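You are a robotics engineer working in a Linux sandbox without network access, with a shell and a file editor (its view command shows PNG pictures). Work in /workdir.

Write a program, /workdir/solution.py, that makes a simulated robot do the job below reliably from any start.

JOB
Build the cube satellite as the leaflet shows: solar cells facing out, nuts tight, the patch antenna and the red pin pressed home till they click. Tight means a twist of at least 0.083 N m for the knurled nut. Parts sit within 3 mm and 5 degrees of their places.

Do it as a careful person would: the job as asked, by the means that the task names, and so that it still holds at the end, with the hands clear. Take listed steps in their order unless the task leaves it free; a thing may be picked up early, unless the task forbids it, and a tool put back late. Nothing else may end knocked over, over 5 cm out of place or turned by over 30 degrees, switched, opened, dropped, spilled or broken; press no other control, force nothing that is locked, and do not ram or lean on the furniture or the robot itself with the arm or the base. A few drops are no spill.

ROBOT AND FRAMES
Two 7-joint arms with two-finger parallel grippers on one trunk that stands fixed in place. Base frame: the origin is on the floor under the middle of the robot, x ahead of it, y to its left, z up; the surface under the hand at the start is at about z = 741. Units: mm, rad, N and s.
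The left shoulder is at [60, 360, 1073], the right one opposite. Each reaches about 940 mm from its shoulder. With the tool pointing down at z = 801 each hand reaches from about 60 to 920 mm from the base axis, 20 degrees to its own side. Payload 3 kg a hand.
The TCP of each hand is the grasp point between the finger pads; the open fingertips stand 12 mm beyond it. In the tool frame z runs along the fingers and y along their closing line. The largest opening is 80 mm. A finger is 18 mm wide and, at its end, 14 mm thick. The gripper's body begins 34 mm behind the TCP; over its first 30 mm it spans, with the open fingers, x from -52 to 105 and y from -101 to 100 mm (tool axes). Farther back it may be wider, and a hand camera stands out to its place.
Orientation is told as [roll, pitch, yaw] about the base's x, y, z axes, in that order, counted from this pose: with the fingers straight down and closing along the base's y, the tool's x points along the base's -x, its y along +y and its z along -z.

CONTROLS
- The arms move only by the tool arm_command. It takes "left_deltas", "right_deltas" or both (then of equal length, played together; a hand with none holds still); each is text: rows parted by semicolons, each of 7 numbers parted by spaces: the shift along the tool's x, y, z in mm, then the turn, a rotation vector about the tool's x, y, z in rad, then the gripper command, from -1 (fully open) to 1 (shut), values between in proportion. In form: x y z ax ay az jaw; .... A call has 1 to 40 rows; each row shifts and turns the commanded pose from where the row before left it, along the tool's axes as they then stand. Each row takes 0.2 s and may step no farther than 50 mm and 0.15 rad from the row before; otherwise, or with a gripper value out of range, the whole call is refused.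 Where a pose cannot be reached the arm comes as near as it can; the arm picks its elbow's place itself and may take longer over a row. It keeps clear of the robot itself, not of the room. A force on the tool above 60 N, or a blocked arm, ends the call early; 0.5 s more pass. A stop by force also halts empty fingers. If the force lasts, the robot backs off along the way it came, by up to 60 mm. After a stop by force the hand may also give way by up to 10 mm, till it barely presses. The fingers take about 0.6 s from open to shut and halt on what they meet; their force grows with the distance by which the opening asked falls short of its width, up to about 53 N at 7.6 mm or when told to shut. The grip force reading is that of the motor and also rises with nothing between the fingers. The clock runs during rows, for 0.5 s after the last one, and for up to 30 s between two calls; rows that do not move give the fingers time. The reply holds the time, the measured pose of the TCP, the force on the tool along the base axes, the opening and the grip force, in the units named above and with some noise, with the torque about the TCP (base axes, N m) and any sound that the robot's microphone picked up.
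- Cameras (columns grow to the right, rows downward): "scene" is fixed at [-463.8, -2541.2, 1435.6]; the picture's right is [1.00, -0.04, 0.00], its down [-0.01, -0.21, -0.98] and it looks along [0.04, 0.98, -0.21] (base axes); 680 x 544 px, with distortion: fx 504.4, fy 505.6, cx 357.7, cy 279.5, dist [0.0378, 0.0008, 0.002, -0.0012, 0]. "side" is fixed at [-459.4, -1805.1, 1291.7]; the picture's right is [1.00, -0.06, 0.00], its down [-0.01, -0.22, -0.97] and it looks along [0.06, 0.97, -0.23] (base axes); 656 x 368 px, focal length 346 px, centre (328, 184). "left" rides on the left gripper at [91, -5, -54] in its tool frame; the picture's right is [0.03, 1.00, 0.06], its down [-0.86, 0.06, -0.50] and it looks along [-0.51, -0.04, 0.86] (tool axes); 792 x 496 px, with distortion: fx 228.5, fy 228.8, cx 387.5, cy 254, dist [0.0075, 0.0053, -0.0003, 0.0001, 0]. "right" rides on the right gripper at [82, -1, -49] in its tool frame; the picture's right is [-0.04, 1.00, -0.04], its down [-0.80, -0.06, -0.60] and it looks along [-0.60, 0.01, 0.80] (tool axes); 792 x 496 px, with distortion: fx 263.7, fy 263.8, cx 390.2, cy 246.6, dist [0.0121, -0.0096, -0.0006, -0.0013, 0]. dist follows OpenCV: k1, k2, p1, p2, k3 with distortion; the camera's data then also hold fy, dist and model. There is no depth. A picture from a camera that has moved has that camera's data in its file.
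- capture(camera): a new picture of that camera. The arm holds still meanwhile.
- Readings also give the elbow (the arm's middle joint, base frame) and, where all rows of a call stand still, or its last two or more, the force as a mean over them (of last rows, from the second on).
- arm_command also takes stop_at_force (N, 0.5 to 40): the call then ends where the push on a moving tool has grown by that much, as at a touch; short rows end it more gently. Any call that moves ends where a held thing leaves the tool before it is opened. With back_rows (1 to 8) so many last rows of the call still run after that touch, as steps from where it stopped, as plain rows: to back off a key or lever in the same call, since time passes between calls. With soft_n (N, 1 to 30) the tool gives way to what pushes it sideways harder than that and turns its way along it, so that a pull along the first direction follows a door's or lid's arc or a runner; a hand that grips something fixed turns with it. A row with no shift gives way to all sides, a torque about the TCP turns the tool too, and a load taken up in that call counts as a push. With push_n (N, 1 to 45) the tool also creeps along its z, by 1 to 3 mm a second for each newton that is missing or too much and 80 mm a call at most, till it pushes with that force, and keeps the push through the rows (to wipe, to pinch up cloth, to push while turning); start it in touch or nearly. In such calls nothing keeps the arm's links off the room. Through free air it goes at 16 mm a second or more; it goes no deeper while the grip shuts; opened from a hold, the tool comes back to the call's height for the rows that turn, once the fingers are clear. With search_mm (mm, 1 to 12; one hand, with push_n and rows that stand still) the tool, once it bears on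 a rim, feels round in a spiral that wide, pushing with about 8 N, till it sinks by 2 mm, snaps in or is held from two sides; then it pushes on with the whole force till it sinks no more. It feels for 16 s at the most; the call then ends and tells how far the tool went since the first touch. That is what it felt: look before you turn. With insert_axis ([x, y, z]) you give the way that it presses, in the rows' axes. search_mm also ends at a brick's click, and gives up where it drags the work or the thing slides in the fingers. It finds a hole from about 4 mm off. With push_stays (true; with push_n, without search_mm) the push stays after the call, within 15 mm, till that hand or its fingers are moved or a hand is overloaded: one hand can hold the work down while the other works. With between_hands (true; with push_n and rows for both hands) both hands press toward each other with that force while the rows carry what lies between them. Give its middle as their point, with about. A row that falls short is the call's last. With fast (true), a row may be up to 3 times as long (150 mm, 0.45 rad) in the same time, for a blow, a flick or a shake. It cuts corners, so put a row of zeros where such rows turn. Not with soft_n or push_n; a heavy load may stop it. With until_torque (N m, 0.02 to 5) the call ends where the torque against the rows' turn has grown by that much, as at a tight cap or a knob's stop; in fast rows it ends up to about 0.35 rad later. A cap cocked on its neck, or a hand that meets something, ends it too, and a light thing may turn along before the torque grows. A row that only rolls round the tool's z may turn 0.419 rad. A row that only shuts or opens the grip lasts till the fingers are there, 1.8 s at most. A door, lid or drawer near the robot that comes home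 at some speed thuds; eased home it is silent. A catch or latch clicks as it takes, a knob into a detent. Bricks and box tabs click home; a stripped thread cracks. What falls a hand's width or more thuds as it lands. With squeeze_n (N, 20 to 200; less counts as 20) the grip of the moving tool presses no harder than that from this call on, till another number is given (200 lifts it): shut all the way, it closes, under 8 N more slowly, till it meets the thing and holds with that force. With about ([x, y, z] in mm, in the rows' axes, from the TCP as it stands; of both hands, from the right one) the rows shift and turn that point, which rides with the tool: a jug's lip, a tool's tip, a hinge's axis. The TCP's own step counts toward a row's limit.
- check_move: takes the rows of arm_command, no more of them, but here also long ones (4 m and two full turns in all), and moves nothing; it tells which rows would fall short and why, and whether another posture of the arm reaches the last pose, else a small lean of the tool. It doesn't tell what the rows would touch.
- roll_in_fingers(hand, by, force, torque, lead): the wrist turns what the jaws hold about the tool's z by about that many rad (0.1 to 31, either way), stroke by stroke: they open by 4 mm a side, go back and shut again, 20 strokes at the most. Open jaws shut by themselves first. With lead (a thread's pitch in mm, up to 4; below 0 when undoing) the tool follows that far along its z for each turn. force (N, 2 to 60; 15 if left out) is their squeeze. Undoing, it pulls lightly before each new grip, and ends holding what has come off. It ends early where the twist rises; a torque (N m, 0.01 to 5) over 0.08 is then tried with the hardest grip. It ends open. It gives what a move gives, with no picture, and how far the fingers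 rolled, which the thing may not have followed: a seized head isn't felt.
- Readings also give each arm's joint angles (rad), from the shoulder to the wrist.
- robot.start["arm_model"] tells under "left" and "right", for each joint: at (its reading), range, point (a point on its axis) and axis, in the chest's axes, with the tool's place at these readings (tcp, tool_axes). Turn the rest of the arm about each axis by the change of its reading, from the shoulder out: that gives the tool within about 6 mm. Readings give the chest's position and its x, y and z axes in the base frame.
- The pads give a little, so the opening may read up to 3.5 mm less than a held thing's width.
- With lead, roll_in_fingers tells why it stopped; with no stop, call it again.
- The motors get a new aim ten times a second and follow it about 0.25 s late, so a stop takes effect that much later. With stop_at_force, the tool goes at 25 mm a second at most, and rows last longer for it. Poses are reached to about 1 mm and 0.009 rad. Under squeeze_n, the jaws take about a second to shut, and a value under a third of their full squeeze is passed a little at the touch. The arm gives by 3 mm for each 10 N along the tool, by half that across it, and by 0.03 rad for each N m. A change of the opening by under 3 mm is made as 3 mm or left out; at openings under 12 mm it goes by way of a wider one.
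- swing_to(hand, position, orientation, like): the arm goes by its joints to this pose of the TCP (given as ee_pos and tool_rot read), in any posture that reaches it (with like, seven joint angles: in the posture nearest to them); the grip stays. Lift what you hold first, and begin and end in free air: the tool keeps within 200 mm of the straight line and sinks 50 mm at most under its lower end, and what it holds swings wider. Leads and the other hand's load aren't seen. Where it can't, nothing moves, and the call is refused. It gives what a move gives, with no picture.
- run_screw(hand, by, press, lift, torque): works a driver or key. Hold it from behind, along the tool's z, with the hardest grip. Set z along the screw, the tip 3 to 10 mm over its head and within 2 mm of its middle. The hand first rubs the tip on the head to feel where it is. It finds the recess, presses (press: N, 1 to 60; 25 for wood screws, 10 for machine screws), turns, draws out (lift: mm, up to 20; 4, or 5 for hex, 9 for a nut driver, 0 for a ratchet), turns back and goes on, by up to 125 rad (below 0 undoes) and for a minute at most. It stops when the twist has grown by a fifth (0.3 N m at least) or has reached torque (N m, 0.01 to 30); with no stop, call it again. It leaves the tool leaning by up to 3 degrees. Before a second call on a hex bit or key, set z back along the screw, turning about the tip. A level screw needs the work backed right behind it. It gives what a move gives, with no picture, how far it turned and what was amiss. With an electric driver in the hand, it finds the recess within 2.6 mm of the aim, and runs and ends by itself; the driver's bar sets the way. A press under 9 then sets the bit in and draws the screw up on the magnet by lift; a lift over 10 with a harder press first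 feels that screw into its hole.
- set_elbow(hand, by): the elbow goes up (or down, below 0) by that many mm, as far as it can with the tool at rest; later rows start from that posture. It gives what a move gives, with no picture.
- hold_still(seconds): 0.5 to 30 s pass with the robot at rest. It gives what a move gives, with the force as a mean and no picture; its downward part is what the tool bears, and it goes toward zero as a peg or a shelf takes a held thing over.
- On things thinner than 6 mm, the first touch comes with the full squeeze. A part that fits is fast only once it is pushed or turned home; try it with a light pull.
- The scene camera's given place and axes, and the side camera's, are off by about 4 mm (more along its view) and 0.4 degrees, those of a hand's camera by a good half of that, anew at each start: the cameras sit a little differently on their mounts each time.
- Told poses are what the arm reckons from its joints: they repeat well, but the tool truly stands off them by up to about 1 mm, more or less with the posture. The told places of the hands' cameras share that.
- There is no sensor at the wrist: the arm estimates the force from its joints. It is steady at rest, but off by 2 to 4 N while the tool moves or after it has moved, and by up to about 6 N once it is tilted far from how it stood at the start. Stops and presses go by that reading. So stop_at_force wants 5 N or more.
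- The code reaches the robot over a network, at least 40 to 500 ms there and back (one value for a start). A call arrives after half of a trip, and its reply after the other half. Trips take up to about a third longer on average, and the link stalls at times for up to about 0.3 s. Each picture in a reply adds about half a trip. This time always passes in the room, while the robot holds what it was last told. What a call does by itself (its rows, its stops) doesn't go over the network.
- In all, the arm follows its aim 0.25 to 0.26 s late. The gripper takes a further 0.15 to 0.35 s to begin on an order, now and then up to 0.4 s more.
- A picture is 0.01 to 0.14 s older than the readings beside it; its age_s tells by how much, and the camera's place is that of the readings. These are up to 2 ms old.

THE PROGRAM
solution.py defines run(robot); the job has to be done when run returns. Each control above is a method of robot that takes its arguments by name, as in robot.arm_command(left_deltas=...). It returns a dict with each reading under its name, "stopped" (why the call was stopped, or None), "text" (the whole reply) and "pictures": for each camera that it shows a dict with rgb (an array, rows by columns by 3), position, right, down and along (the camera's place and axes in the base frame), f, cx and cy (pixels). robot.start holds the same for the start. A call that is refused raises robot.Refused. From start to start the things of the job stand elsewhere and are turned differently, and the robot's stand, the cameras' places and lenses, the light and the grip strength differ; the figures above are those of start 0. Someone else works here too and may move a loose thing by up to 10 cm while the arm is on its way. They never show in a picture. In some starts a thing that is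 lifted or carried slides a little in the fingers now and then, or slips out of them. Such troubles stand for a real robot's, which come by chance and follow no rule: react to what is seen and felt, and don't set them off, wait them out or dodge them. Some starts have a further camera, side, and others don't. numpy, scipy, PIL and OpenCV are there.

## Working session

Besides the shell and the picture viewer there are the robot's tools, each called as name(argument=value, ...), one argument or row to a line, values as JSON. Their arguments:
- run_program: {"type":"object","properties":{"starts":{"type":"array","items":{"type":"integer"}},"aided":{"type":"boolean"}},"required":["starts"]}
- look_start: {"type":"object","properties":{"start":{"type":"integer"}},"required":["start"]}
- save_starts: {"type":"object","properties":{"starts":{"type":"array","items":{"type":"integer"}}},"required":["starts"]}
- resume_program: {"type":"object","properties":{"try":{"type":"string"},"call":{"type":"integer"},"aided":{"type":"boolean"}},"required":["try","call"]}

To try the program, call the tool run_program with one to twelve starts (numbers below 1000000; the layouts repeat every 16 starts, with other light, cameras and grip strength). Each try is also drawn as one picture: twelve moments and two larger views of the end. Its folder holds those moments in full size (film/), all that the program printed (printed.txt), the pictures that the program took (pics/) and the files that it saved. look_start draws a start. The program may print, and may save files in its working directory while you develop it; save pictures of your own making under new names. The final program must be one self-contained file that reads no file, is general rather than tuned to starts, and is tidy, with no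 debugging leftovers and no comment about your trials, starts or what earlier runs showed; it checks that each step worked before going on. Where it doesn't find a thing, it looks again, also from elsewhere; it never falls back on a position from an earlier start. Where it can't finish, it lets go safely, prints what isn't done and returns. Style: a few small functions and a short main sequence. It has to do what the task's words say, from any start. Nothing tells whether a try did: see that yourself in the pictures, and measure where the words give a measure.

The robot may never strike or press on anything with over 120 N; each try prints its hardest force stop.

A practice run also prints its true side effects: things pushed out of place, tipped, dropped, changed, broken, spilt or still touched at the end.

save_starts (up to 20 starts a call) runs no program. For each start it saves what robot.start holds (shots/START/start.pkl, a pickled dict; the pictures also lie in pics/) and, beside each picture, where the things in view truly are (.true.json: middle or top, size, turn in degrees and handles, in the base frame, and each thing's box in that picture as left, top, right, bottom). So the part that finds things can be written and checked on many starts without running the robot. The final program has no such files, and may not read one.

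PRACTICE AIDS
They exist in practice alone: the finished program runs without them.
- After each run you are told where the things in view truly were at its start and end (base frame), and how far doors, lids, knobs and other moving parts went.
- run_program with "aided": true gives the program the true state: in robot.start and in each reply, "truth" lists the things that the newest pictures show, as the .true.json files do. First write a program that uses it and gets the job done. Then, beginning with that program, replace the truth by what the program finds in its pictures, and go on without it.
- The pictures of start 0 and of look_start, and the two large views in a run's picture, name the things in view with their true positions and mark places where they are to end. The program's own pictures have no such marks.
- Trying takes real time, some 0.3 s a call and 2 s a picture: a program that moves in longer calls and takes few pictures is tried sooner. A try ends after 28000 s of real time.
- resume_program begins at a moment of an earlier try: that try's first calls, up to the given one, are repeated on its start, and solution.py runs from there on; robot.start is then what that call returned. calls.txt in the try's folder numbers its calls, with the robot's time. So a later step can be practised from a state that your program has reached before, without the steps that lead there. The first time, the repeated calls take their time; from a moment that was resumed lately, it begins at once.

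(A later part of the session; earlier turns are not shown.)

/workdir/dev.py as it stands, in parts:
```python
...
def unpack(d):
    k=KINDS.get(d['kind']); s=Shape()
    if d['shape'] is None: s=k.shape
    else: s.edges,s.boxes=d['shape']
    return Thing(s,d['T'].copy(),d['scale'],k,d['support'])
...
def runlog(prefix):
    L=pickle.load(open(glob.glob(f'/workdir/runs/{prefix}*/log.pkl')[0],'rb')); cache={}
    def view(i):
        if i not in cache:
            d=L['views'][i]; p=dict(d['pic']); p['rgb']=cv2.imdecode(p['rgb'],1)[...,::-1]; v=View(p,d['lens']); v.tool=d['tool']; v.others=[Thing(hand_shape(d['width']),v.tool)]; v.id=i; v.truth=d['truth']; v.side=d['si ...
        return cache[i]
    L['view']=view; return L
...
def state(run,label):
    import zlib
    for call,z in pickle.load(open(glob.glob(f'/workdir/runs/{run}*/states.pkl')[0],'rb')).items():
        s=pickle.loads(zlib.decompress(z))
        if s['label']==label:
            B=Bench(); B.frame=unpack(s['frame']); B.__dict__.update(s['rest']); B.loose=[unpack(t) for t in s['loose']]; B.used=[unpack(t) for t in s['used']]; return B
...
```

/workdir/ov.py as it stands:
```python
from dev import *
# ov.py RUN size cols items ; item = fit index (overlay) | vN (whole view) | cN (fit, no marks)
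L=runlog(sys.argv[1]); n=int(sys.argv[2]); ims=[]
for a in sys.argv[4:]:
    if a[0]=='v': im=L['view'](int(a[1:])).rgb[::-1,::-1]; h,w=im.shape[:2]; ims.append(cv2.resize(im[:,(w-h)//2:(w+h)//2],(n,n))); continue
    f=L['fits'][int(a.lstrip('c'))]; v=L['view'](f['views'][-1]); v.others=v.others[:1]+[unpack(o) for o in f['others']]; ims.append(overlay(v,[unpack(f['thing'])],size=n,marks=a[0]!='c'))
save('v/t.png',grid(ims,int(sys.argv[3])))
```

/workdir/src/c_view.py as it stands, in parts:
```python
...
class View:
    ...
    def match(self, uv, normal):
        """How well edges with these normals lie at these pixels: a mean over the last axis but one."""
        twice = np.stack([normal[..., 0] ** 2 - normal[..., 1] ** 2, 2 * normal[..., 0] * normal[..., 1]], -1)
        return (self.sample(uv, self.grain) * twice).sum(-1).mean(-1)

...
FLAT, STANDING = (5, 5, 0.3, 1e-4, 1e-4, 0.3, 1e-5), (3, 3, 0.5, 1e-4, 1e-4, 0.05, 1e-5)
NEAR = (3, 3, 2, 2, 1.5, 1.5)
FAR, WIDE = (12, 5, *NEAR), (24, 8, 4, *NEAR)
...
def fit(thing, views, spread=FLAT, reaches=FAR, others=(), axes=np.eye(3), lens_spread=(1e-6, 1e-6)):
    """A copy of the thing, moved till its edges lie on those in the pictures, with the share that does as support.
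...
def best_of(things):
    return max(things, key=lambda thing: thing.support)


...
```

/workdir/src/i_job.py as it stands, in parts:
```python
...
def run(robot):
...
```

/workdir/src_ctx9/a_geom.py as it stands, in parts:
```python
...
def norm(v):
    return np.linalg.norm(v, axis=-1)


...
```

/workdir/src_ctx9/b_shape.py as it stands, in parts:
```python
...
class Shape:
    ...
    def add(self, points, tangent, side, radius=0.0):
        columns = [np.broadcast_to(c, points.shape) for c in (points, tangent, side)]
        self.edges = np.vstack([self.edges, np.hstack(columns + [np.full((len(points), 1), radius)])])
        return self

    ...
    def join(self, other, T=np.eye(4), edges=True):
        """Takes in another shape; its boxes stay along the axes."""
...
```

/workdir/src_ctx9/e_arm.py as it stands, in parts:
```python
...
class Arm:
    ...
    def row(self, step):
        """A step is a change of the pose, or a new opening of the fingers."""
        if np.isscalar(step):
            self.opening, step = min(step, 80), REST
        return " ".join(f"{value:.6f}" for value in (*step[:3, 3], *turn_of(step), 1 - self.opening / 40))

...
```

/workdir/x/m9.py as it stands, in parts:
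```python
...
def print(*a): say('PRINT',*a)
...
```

```bash
cd /workdir && export OMP_NUM_THREADS=1; python3 ov.py 038_start63 560 2 47 52; cat > e2.py <<'E'
import glob,re,collections,numpy as np
by=collections.defaultdict(dict)
for d in sorted(glob.glob('runs/029*')+glob.glob('runs/03[04578]*')):
    for l in open(d+'/log.txt'):
        m=re.match(r'\s+fit (\d+) follow (.*?) \[([\d, ]+)\] sup ([\d.]+).*moved \[(.*?)\]',l)
        if m:
            i,k,v,s,mv=m.groups(); key=(d[5:8]+d[-2:],v); mv=np.linalg.norm([float(x) for x in mv.split()])
            if float(s)>by[k].get(key,(0,))[0]: by[k][key]=(float(s),round(float(mv),1),i)
for k,v in by.items(): print(k,len(v),[(a[0],*b) for a,b in sorted(v.items(),key=lambda x:x[1]) if .2<b[0]<.55][:9])
E
python3 e2.py | tr -d "'"
```

```text
frame 964 [(02937, 0.21, 17.1, 49), (02942, 0.21, 24.4, 15), (02939, 0.23, 0.6, 604), (02937, 0.23, 17.2, 27), (02937, 0.23, 17.3, 12), (02939, 0.29, 0.5, 587), (02939, 0.31, 0.3, 574), (02947, 0.33, 1.0, 442), (02947, 0.34, 0.8, 406)]
rack 282 [(03863, 0.4, 2.5, 22), (03864, 0.47, 1.3, 14), (03864, 0.48, 0.9, 360), (03863, 0.48, 1.1, 371), (03864, 0.49, 0.4, 19)]
red pin 104 [(02940, 0.23, 3.5, 11), (03861, 0.44, 1.6, 453), (02947, 0.48, 0.3, 402), (03864, 0.48, 0.8, 462), (02938, 0.48, 0.9, 544), (03858, 0.48, 3.7, 501), (03555, 0.49, 0.2, 493), (03870, 0.49, 0.3, 435), (03455, 0.5, 2.3, 1165)]
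battery board 43 [(03863, 0.38, 0.3, 49), (03863, 0.38, 0.5, 47), (03863, 0.51, 1.1, 52)]
spacer bar 168 [(03755, 0.29, 2.5, 27), (03758, 0.32, 1.7, 22), (03759, 0.33, 2.7, 23), (03757, 0.35, 2.5, 66), (03858, 0.48, 0.1, 146)]
computer board 40 [(03863, 0.49, 1.5, 124)]
radio board 37 []
antenna deck 37 [(03456, 0.52, 1.2, 609)]
knurled nut 164 [(03755, 0.22, 0.3, 435), (03758, 0.22, 4.8, 19), (03755, 0.22, 7.7, 434), (03758, 0.23, 0.6, 24), (03755, 0.24, 4.5, 19), (03759, 0.25, 4.6, 19), (03755, 0.29, 8.0, 428), (03755, 0.29, 8.6, 432), (03755, 0.3, 4.7, 438)]
patch antenna 18 []
```

View /workdir/v/t.png

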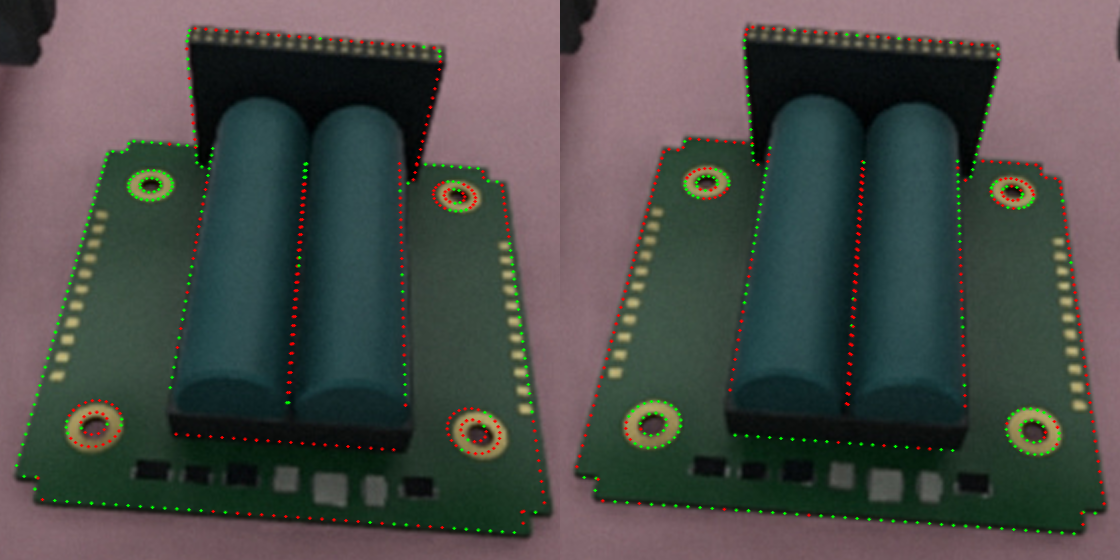

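```bash
cd /workdir && export OMP_NUM_THREADS=1; cat > e2.py <<'E'
from dev import *
def one(run):
    L=runlog(run); row={}; seen=set(); B=state(run,'survey')
    for i,f in enumerate(L['fits']):
        if f['who']!='follow' or f['given']['kind'] in('frame','knurled nut') or f['views'][0] in seen: continue
        seen.add(f['views'][0]); t=unpack(f['given']); v=L['view'](f['views'][0]); k=t.kind.name[:3]
        if k in row: continue
        a=best_of(fit(t,[v],FLAT,r) for r in(NEAR,FAR)); b=best_of(fit(t,[v],(5,5,t.shape.radius/40,1e-4,1e-4,.3,1e-5),r) for r in(NEAR,FAR))
        row[k]='%s %d>%d %+.1f'%(k,100*a.support,100*b.support,(b.T-t.T)[2,3])
    tr=[t['foot_top_z'] for v in L['views'][:8] for t in v['truth'] or [] if 'frame' in t['name']][0]
    print(run[-2:],'%.1f %.1f'%(B.table,B.table+128*B.scale),tr,' | '.join(row[k] for k in sorted(row)),flush=True)
from multiprocessing import Pool
Pool(2).map(one,[d[5:] for d in sorted(glob.glob('runs/038*'))],1)
E
python3 e2.py
```

```text
55 738.7 859.1 [738.0, 859.0] ant 76>76 -0.6 | bat 66>66 -0.3 | com 82>84 -0.7 | pat 81>81 -0.0 | rac 87>87 -0.2 | rad 84>84 -0.5 | red 75>75 +0.0 | spa 91>90 +0.2
58 733.2 859.9 [733.0, 860.0] ant 71>71 -0.5 | bat 63>75 -1.3 | com 88>89 -0.5 | pat 91>91 +0.2 | rac 74>75 +0.0 | rad 84>86 -0.9 | red 42>43 -0.0 | spa 84>85 +0.3
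60 737.4 864.4 [737.0, 864.0] ant 71>71 -0.3 | bat 78>79 -0.1 | com 81>82 -0.5 | pat 92>92 +0.0 | rac 81>80 -0.5 | rad 85>85 -0.3 | red 54>55 -0.1 | spa 89>89 -0.2
61 732.3 857.6 [732.0, 856.0] ant 69>73 -0.2 | bat 72>73 +0.2 | com 85>85 +0.9 | pat 92>92 +0.2 | rac 75>77 +0.5 | rad 85>85 +0.1 | red 52>54 +0.1 | spa 87>88 +0.3
62 746.3 870.4 [747.0, 871.0] ant 70>70 -0.2 | bat 77>76 +0.2 | com 84>84 +0.0 | pat 93>93 +0.0 | rac 78>78 -0.1 | rad 78>79 +0.3 | red 72>71 +0.0 | spa 92>92 -0.1
63 744.2 870.2 [745.0, 869.0] ant 59>62 +0.7 | bat 38>75 +1.5 | com 48>80 +1.4 | pat 92>92 +0.2 | rac 39>64 +1.1 | rad 75>79 +0.8 | red 72>72 +0.0 | spa 90>90 +0.2
64 740.7 867.2 [741.0, 866.0] ant 69>70 -0.2 | bat 79>78 +0.7 | com 84>83 +0.2 | pat 88>88 +0.2 | rac 44>80 +1.6 | rad 85>85 +0.0 | red 65>66 +0.2 | spa 80>89 +0.6
65 749.4 875.2 [749.0, 875.0] ant 73>73 -0.6 | bat 79>79 -0.6 | com 86>87 -0.2 | pat 87>87 +0.0 | rac 85>85 -0.1 | rad 83>82 -0.0 | red 72>72 +0.0 | spa 89>88 +0.1
66 736.1 859.3 [735.0, 858.0] ant 75>75 +0.2 | bat 75>75 -0.0 | com 83>82 -0.5 | pat 9>9 -0.0 | rac 69>69 +0.1 | rad 83>83 -0.3 | red 71>70 +0.1 | spa 84>86 +0.1
67 747.9 870.8 [747.0, 870.0] ant 78>78 -0.3 | bat 74>74 -0.1 | com 80>81 -0.5 | pat 92>92 +0.0 | rac 76>77 +0.3 | rad 84>83 -0.3 | red 0>0 -0.0 | spa 91>91 +0.1
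68 732.1 851.9 [732.0, 852.0] ant 80>80 -0.2 | bat 72>73 -0.3 | com 86>84 +0.3 | rac 77>78 +0.2 | rad 85>85 -0.1 | spa 92>92 -0.0
70 749.7 868.9 [750.0, 868.0] ant 64>68 +0.4 | bat 76>77 +0.3 | com 71>71 +0.3 | pat 80>81 +0.1 | rac 89>89 -0.2 | rad 77>78 +0.4 | red 67>66 -0.0 | spa 88>88 +0.2
```

```bash
cd /workdir; ls; wc -l src/*
```

```text
benches.pkl
big.py
bundle.py
cal0.pkl
cal0b.pkl
cal0l.pkl
cals.pkl
cals2.pkl
cs.sh
d1.py
dev.py
e1.py
e2.py
e3.py
ed.py
lg.sh
lib0.py
mk.py
o1.txt
o2.txt
ov.py
pics
runs
sec.sh
shots
sm.sh
solution.py
src
src_ctx3
src_ctx4
src_ctx5
src_ctx6
src_ctx7
src_ctx8
src_ctx9
start0
t1.py
t10.py
t11.py
t12.py
t13.py
t14.py
t15.pkl
t15.py
t16.py
t2.py
t3.py
t4.py
t5.py
t6.py
t7.py
t8.py
t9.py
tr.sh
truth_all.txt
u1.py
u2.py
u3.py
u4.py
u5.py
u6.py
u7.py
u8.py
v
vis0.py
w1.py
w10.py
w11.py
w12.py
w13.py
w14.py
w15.py
w16.py
w17.py
w2.py
w3.py
w4.py
w5.py
w6.py
w7.py
w8.py
w9.py
x
   74 src/a_geom.py
  100 src/b_shape.py
  175 src/c_view.py
  203 src/d_parts.py
  160 src/e_arm.py
  109 src/f_find.py
  148 src/g_bench.py
  295 src/h_plan.py
  407 src/i_job.py
 1671 total
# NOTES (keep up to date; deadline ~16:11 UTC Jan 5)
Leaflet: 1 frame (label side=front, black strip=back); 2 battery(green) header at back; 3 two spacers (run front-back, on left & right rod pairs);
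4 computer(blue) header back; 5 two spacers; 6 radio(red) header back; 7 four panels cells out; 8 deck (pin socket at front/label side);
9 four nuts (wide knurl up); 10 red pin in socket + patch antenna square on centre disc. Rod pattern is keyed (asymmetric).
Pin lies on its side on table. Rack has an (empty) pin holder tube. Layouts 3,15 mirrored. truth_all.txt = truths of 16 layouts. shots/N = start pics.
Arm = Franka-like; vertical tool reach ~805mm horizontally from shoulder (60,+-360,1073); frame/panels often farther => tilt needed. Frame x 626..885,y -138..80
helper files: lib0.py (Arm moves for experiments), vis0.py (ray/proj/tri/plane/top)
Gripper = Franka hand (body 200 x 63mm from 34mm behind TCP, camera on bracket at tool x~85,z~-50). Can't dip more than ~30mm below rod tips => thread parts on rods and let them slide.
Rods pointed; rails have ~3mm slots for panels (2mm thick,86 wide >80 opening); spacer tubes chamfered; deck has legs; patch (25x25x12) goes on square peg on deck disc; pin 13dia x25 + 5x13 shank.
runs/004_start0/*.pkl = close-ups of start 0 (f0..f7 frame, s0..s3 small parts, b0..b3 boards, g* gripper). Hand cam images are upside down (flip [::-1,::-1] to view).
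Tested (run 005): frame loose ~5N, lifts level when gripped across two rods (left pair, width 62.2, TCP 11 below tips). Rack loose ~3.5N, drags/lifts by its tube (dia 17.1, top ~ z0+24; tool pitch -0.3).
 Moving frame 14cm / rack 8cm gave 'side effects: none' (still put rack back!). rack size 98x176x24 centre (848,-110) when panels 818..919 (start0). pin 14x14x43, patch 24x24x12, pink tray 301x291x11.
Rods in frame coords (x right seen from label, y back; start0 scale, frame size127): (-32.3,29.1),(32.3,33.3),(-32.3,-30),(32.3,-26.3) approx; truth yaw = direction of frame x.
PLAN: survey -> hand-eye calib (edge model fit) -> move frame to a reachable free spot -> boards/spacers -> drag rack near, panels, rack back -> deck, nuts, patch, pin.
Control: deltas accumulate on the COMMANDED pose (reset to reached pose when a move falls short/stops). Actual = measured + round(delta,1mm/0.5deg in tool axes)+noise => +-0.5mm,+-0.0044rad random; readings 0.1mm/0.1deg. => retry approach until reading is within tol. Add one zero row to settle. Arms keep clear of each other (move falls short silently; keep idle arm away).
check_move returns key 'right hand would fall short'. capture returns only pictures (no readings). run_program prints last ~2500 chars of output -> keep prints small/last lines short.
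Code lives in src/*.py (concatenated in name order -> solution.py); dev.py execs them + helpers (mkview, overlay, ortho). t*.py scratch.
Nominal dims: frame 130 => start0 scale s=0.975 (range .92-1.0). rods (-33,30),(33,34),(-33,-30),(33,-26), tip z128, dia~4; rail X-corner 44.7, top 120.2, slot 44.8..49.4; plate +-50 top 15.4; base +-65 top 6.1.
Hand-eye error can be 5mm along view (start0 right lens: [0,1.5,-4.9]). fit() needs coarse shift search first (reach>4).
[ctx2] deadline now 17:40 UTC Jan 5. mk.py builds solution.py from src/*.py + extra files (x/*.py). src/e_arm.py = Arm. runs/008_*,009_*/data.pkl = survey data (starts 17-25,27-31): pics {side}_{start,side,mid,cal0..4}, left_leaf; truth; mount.
run_program output costs ~1.2k tokens per start. ~48 s per start for 15 pictures.
```

```bash
cd /workdir; cat src/h_plan.py; cat mk.py; cat ed.py
```

```text
# ---------------------------------------------------------------- the leaflet's steps, and how to take the parts

@dataclass(eq=False)
class Step:
    """seats: equally good end poses in the frame's axes. entry: how far above them the part first meets its guide.

    bite: how far it has to be led on from there before it may be let go.
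    """
    kind: Kind
    seats: list
    entry: float
    bite: float = 11.0


def threaded(kind, z, x=0.0, y=0.0, bite=11.0):
    turns = min(kind.turns[1], 12)
    return Step(kind, [shift(x, y, z) @ spin(2 * np.pi * k / turns) for k in range(turns)], ROD_TIP - z, bite)


def storey(board, z):
    return [threaded(board, z), threaded(SPACER, z + 1.6, -33, 0), threaded(SPACER, z + 1.6, 33, 4)]


STACK = [*storey(BATTERY, 22), *storey(COMPUTER, 51.6), threaded(RADIO, 81.2)]
WALLS = 4 * [Step(PANEL, [turn @ shift(0, -47.1, 16.1) for turn in QUARTERS], RAIL_TOP - 16.1)]
TOP = [threaded(DECK, 83.6), *(threaded(NUT, 114, x, y, 4) for x, y in RODS),
       Step(PIN, [shift(0, -36, 124.5) @ spin(2 * yaw) @ spin(np.pi / 2, Y) @ shift(z=-7) for yaw in ROUND], 17, 8.5),
       Step(PATCH, [shift(z=126.3) @ turn for turn in QUARTERS], 5.4, 3)]
STEPS = STACK + WALLS + TOP
GAP = 4.0


@dataclass
class Grip:
    """tool: the tool's pose in the part's axes. goal: the part's pose at the end."""
    arm: Arm
    part: Thing
    tool: np.ndarray
    width: float
    goal: np.ndarray
    cost: float

    @property
    def opening(self):
        return min(max(self.width + 2 * GAP, 12.5), 80)

    def skin(self, T):
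        return self.arm.skin(T @ self.tool, self.opening)


@lru_cache
def holds(kind, scale):
    """The tool's poses in the axes of such a part, with the widths there and how awkward they are."""
    found = []
    for (x, y, tips, yaw, width), half, lean in product(kind.grips, (0, np.pi), np.radians(range(-45, 46, 9))):
        place = scale * np.array([x, y, tips]) + (12 * np.cos(lean) + 9 * abs(np.sin(lean))) * Z
        found.append((shift(*place) @ spin(yaw + half) @ spin(lean, Y) @ DOWN, scale * width,
                      10 * abs(lean) + np.hypot(x, y) / 10 + (tips - kind.grips[0][2]) / 4 + abs(width - kind.grips[0][4]) / 20))
    return [np.array(column) for column in zip(*found)]


def grips(arms, part, goals, slack):
    """The ways within reach to take the part and bring it to one of the goals, the easiest first."""
    tools, widths, awkward = holds(part.kind, part.scale)
    found = []
    for arm, goal in product(arms, goals):
        starts, ends = part.T @ tools, goal @ tools
        cost = (awkward + arm.strain(starts, slack) + arm.strain(ends, slack) + 10 * (1 + ends[:, 2, 2])
                + arm.wrist(starts)[0] / 1000)
        found += [Grip(arm, part, tools[i], widths[i], goal, cost[i])
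                  for i in np.flatnonzero(np.isfinite(cost) & (ends[:, 2, 2] < -0.69))]
    return sorted(found, key=lambda grip: grip.cost)


def roomy_grips(bench, arms, part, goals, lift=0.0):
    """The grips with room for the hand, both at the part and that far above the goal."""
    others = bench.things(part)
    for grip in grips(arms, part, goals, bench.slack):
        if (bench.room_under(grip.skin(part.T), [part, *others], part) > 0.5
                and bench.room_under(grip.skin(grip.goal), others, bench.frame if lift else None) > -lift):
            yield grip


def grip_for(bench, arms, step, parts=None):
    """The easiest grip by which the step can be done, or None."""
    seats = [seat for seat in step.seats if all(norm((seat - part.T)[:3, 3]) > 1 for part in bench.used)]
    lift = bench.scale * step.entry - step.bite - 4
    choices = [next(roomy_grips(bench, arms, part, [bench.place_of(seat @ inv(part.kind.fall)) for seat in seats], lift), None)
               for part in parts or bench.all_of(step.kind)]
    return min(filter(None, choices), key=lambda grip: grip.cost, default=None)


# ---------------------------------------------------------------- bringing things within reach

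@contextmanager
def imagined(thing, T):
    thing.T, real = T, thing.T
    try:
        yield
    finally:
        thing.T = real


def soles(thing, poses):
    """For each of the poses, points that cover the thing's underside."""
    corners = thing.scale * thing.shape.corners
    sole = lattice(*np.linspace(corners.min(0), corners.max(0), 15).T[:2], [0])
    return sole @ poses[:, :3, :3].transpose(0, 2, 1) + poses[:, None, :3, 3]


def effort(thing, poses):
    return norm(soles(thing, poses) - soles(thing, thing.T[None])).mean(1)


def shoulder_distances(arms, poses):
    return np.array([norm(poses[:, :2, 3] - arm.shoulder[:2]) for arm in arms])


def poses_on_mat(bench, thing, turns, pitch):
    """Poses of the thing all over the mat, turned from its own by these angles."""
    places = GRID[::pitch, ::pitch][bench.mat[::pitch, ::pitch]] + bench.table * Z
    poses = np.tile([spin(yaw_of(thing.T) + turn) for turn in np.radians(turns)], (len(places), 1, 1, 1))
    poses[..., :3, 3] = places[:, None]
    return poses.reshape(-1, 4, 4)


def free_poses(bench, arms, thing, blocked=False):
    """Poses within reach to put the thing down in, the roomy and near ones first."""
    poses = poses_on_mat(bench, thing, (-30, 0, 30) if thing.kind in (FRAME, RACK) else range(-180, 180, 45), 25)
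    poses = poses[(shoulder_distances(arms, poses).min(0) < 840) & (abs(poses[:, 1, 3]) < 590)]
    free = distance_to(footprint(bench.things(thing), 0) | (bench.ground > 0) | ~bench.mat | blocked)
    room = free[cells(soles(thing, poses))].min(1)
    cost = effort(thing, poses) + 4 * np.maximum(90 - room, 0) + 3 * np.maximum(shoulder_distances(arms, poses).min(0) - 740, 0)
    return poses[room > 10][cost[room > 10].argsort()][:500]


def clearance(bench, grip):
    """How much room there is under the hand and the part on the level way to the goal."""
    way = between(grip.part.T, grip.goal, 13)
    if not all(np.isfinite(grip.arm.strain(T @ grip.tool)) for T in way):
        return -np.inf
    swept = np.vstack(soles(grip.part, way))
    points = [swept[~footprint([grip.part], 4)[cells(swept)]], *map(grip.skin, way)]
    return bench.room_under(np.vstack(points), bench.things(grip.part))


def can_take(bench, arms, thing):
    return any(roomy_grips(bench, arms, thing, [thing.T]))


def grip_to(bench, arms, thing, goal):
    """The grip by which the rack can be slid, or anything else be carried, to the goal, or None."""
    least = -1 if thing.kind is RACK else -np.inf
    return next((grip for grip in roomy_grips(bench, arms, thing, [goal]) if clearance(bench, grip) > least), None)


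def carry_to(bench, arms, thing, poses, useful=lambda: True):
    """The grip that brings the thing to the first of the poses in which it is useful."""
    for T in poses if can_take(bench, arms, thing) else []:
        with imagined(thing, T):
            if not useful() or (footprint([thing], 3) & footprint(bench.things(thing), 0)).any():
                continue
        if grip := grip_to(bench, arms, thing, T):
            return grip
    raise Trouble(f"there is no way to bring the {thing.kind.name} to a better place")


def readying(bench, arms, step):
    """Yields the grips, if any are needed, that make a part for the step lie so that it can be taken as the step needs."""
    if grip_for(bench, arms, step):
        return
    if step.kind is PANEL or not bench.all_of(step.kind):
        raise Trouble(f"there is no {step.kind.name} to be taken")
    part, rack, wary = bench.all_of(step.kind)[0], bench.rack, replace(bench, slack=SLACK)
    if not can_take(bench, arms, part):
        yield carry_to(bench, arms, rack, free_poses(bench, arms, rack), lambda: can_take(wary, arms, part))
    poses = free_poses(bench, arms, part, lane_to(rack, bench.rack_home))
    if part.kind is UPTURNED_NUT:
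        yield carry_to(bench, arms, part, [T @ pose(16 * Z, 1.1 * Y) @ turn for T in poses[:150] for turn in QUARTERS])
    else:
        yield carry_to(bench, arms, part, poses, lambda: grip_for(bench, arms, step, [part]))


def lane_to(rack, goal):
    return footprint([replace(rack, T=T) for T in between(rack.T, goal, 13)], 0)


def rack_goals(bench, arms):
    """Poses to which the rack can be slid so that its panels are in reach."""
    rack, goals = bench.rack, []
    free = distance_to((bench.ground > 0) | ~bench.mat) + 10 * footprint([rack], 2)
    poses = np.concatenate([[rack.T], poses_on_mat(bench, rack, range(-72, 73, 12), 7)])
    for slot in SLOTS[bench.built_in(PANEL):]:
        far = shoulder_distances(arms, poses @ shift(*rack.scale * slot[:3, 3])).min(0)
        poses = poses[far < np.where(effort(rack, poses) > 0, 778, 788)]
    for T in poses[effort(rack, poses).argsort()]:
        way = between(rack.T, T, 13)
        if free[cells(soles(rack, way))].min() > 6 and all(effort(replace(rack, T=T), old[None]) > 25 for old in goals):
            goals.append(T)
            if len(goals) == 60:
                break
    return goals


def arrangements(bench, arms):
    """Stands for the frame that both arms reach, each with a goal for the rack; the likely best first."""
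    frame, rack = bench.frame, bench.rack
    stands = np.concatenate([[frame.T], poses_on_mat(bench, frame, range(-45, 45, 15), 5)])
    stands = stands[shoulder_distances(arms, stands).max(0) < 780]
    under, moved = cells(soles(frame, stands)), effort(frame, stands)
    parts = distance_to(footprint(bench.things(frame, rack), 0))
    base = (np.maximum(shoulder_distances(arms, stands).max(0) - 725, 0) ** 2 / 100 + 0.01 * moved + 6 * (moved > 0)
            + 0.05 * np.maximum(90 - parts[under].min(1), 0))
    plans = []
    for T in rack_goals(bench, arms):
        lane = lane_to(rack, T)
        room = distance_to(lane | (bench.ground > 0) | ~bench.mat)[under].min(1)
        cost = base + 150 / (room + 0.1) + 0.03 * effort(rack, T[None]) + 8 * (np.minimum(parts[under].min(1), parts[lane].min()) < 10)
        for _ in range(4):
            stand = stands[cost.argmin()]
            repeats = sum(norm((stand - plan[1])[:3, 3]) < 30 for plan in plans)
            plans.append((cost.min() + repeats, stand, T))
            cost[norm((stands - stand)[:, :3, 3]) < 45] = np.inf
    return sorted(plans, key=lambda plan: plan[0])


def rearranging(bench, arms, stand, goal):
    """Yields the grips, one after the other, that bring the frame to the stand and the rack to its goal."""
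    frame, rack, wary = bench.frame, bench.rack, replace(bench, slack=SLACK)
    lane = lane_to(rack, goal)
    needed = lane | footprint([replace(frame, T=stand)], 0)

    def handy(frame_at=stand, rack_at=goal):
        early = any(step.kind is part.kind for step in STACK)
        with imagined(frame, frame_at), imagined(rack, rack_at if early else rack.T):
            return can_take(wary, arms, part)

    def frame_aside(useful):
        return carry_to(bench, arms, frame, [stand, *free_poses(bench, arms, frame, lane)], useful)

    for part in bench.things(frame, rack):
        if (footprint([part], 10) & needed).any() or (not handy() and handy(np.eye(4), rack.T)):
            if not handy(frame.T, rack.T):
                yield frame_aside(lambda: can_take(wary, arms, part))
            yield carry_to(bench, arms, part, free_poses(bench, arms, part, needed), handy)
    for tolerance in 1, 5, 8:
        if effort(rack, goal[None]) > tolerance:
            if (footprint([frame], 3) & lane).any() or not grip_to(bench, arms, rack, goal):
                yield frame_aside(lambda: grip_to(wary, arms, rack, goal))
            yield grip_to(bench, arms, rack, goal)
    if effort(frame, stand[None]) > 6:
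        yield carry_to(bench, arms, frame, [stand])


def tidying(bench, arms):
    """Yields the grips that bring the rack back to where it stood."""
    if effort(bench.rack, bench.rack_home[None]) > 15:
        yield from rearranging(bench, arms, bench.frame.T, bench.rack_home)


def rehearse(bench, arms, stand, goal):
    """How hard the rest of the job would be with this arrangement."""
    bench, cost = bench.draft(), 0.0
    for nut in bench.all_of(NUT):
        nut.kind = NUT
    try:
        for grip in rearranging(bench, arms, stand, goal):
            far = effort(grip.part, grip.goal[None])[0] / 100 - clearance(bench, grip) / 5
            grip.part.T, cost = grip.goal, cost + 3 + far * (grip.part.kind is FRAME)
        for step in STEPS[len(bench.used):]:
            if step.kind is PANEL:
                bench.single_out_panel()
            for grip in tidying(bench, arms) if step.kind is DECK else []:
                grip.part.T, cost = grip.goal, cost + 20 * (grip.part is not bench.rack)
            for grip in readying(bench, arms, step):
                grip.part.T, cost = grip.goal, cost + 3 + grip.cost
            grip = grip_for(bench, arms, step)
            bench.build_in(grip.part, bench.seat_at(grip.goal))
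            cost += grip.cost
    except Trouble:
        return 1e4 - 100 * len(bench.used)
    return cost


def best_arrangement(bench, arms):
    plans, costs = arrangements(bench, arms)[:30], []
    for cost, *plan in plans:
        if sum(one < 1e3 for one in costs) == 10 or cost + 3 * (len(STEPS) - len(bench.used)) > min(costs, default=np.inf):
            break
        costs.append(cost + rehearse(bench, arms, *plan))
    if not costs:
        raise Trouble("there is no room for the frame and the rack within reach")
    return plans[np.argmin(costs)][1:]
import glob,sys,pickle,base64,zlib
# usage: mk.py [x/main.py [rundir label]...]   (no args: clean final program)
s=''.join(open(f).read() for f in sorted(glob.glob('/workdir/src/*.py')))
if len(sys.argv)>1:
    st=[]
    for run,label in zip(sys.argv[2::2],sys.argv[3::2]):
        for call,z in pickle.load(open(glob.glob(f'/workdir/runs/{run}*/states.pkl')[0],'rb')).items():
            if pickle.loads(zlib.decompress(z))['label']==label: st.append((call,base64.b64encode(z).decode())); print(run,label,'call',call)
    s+='\n\nSTATE=%r\n'%(st,)+open('/workdir/x/log.py').read()+open(sys.argv[1]).read()
open('/workdir/solution.py','w').write(s)
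def sub(f,a,b,n=1):
    f=f if '/' in f else [x for x in __import__('glob').glob('/workdir/src/'+f+'*')][0]
    s=open(f).read(); assert s.count(a)>=1,(f,a); assert n!=1 or s.count(a)==1,('multi',f,a); open(f,'w').write(s.replace(a,b))
def cut(f,a,b,new=''):
    f=f if '/' in f else [x for x in __import__('glob').glob('/workdir/src/'+f+'*')][0]
    s=open(f).read(); i=s.index(a); j=s.index(b,i+1) if b else len(s); open(f,'w').write(s[:i]+new+s[j:])
```

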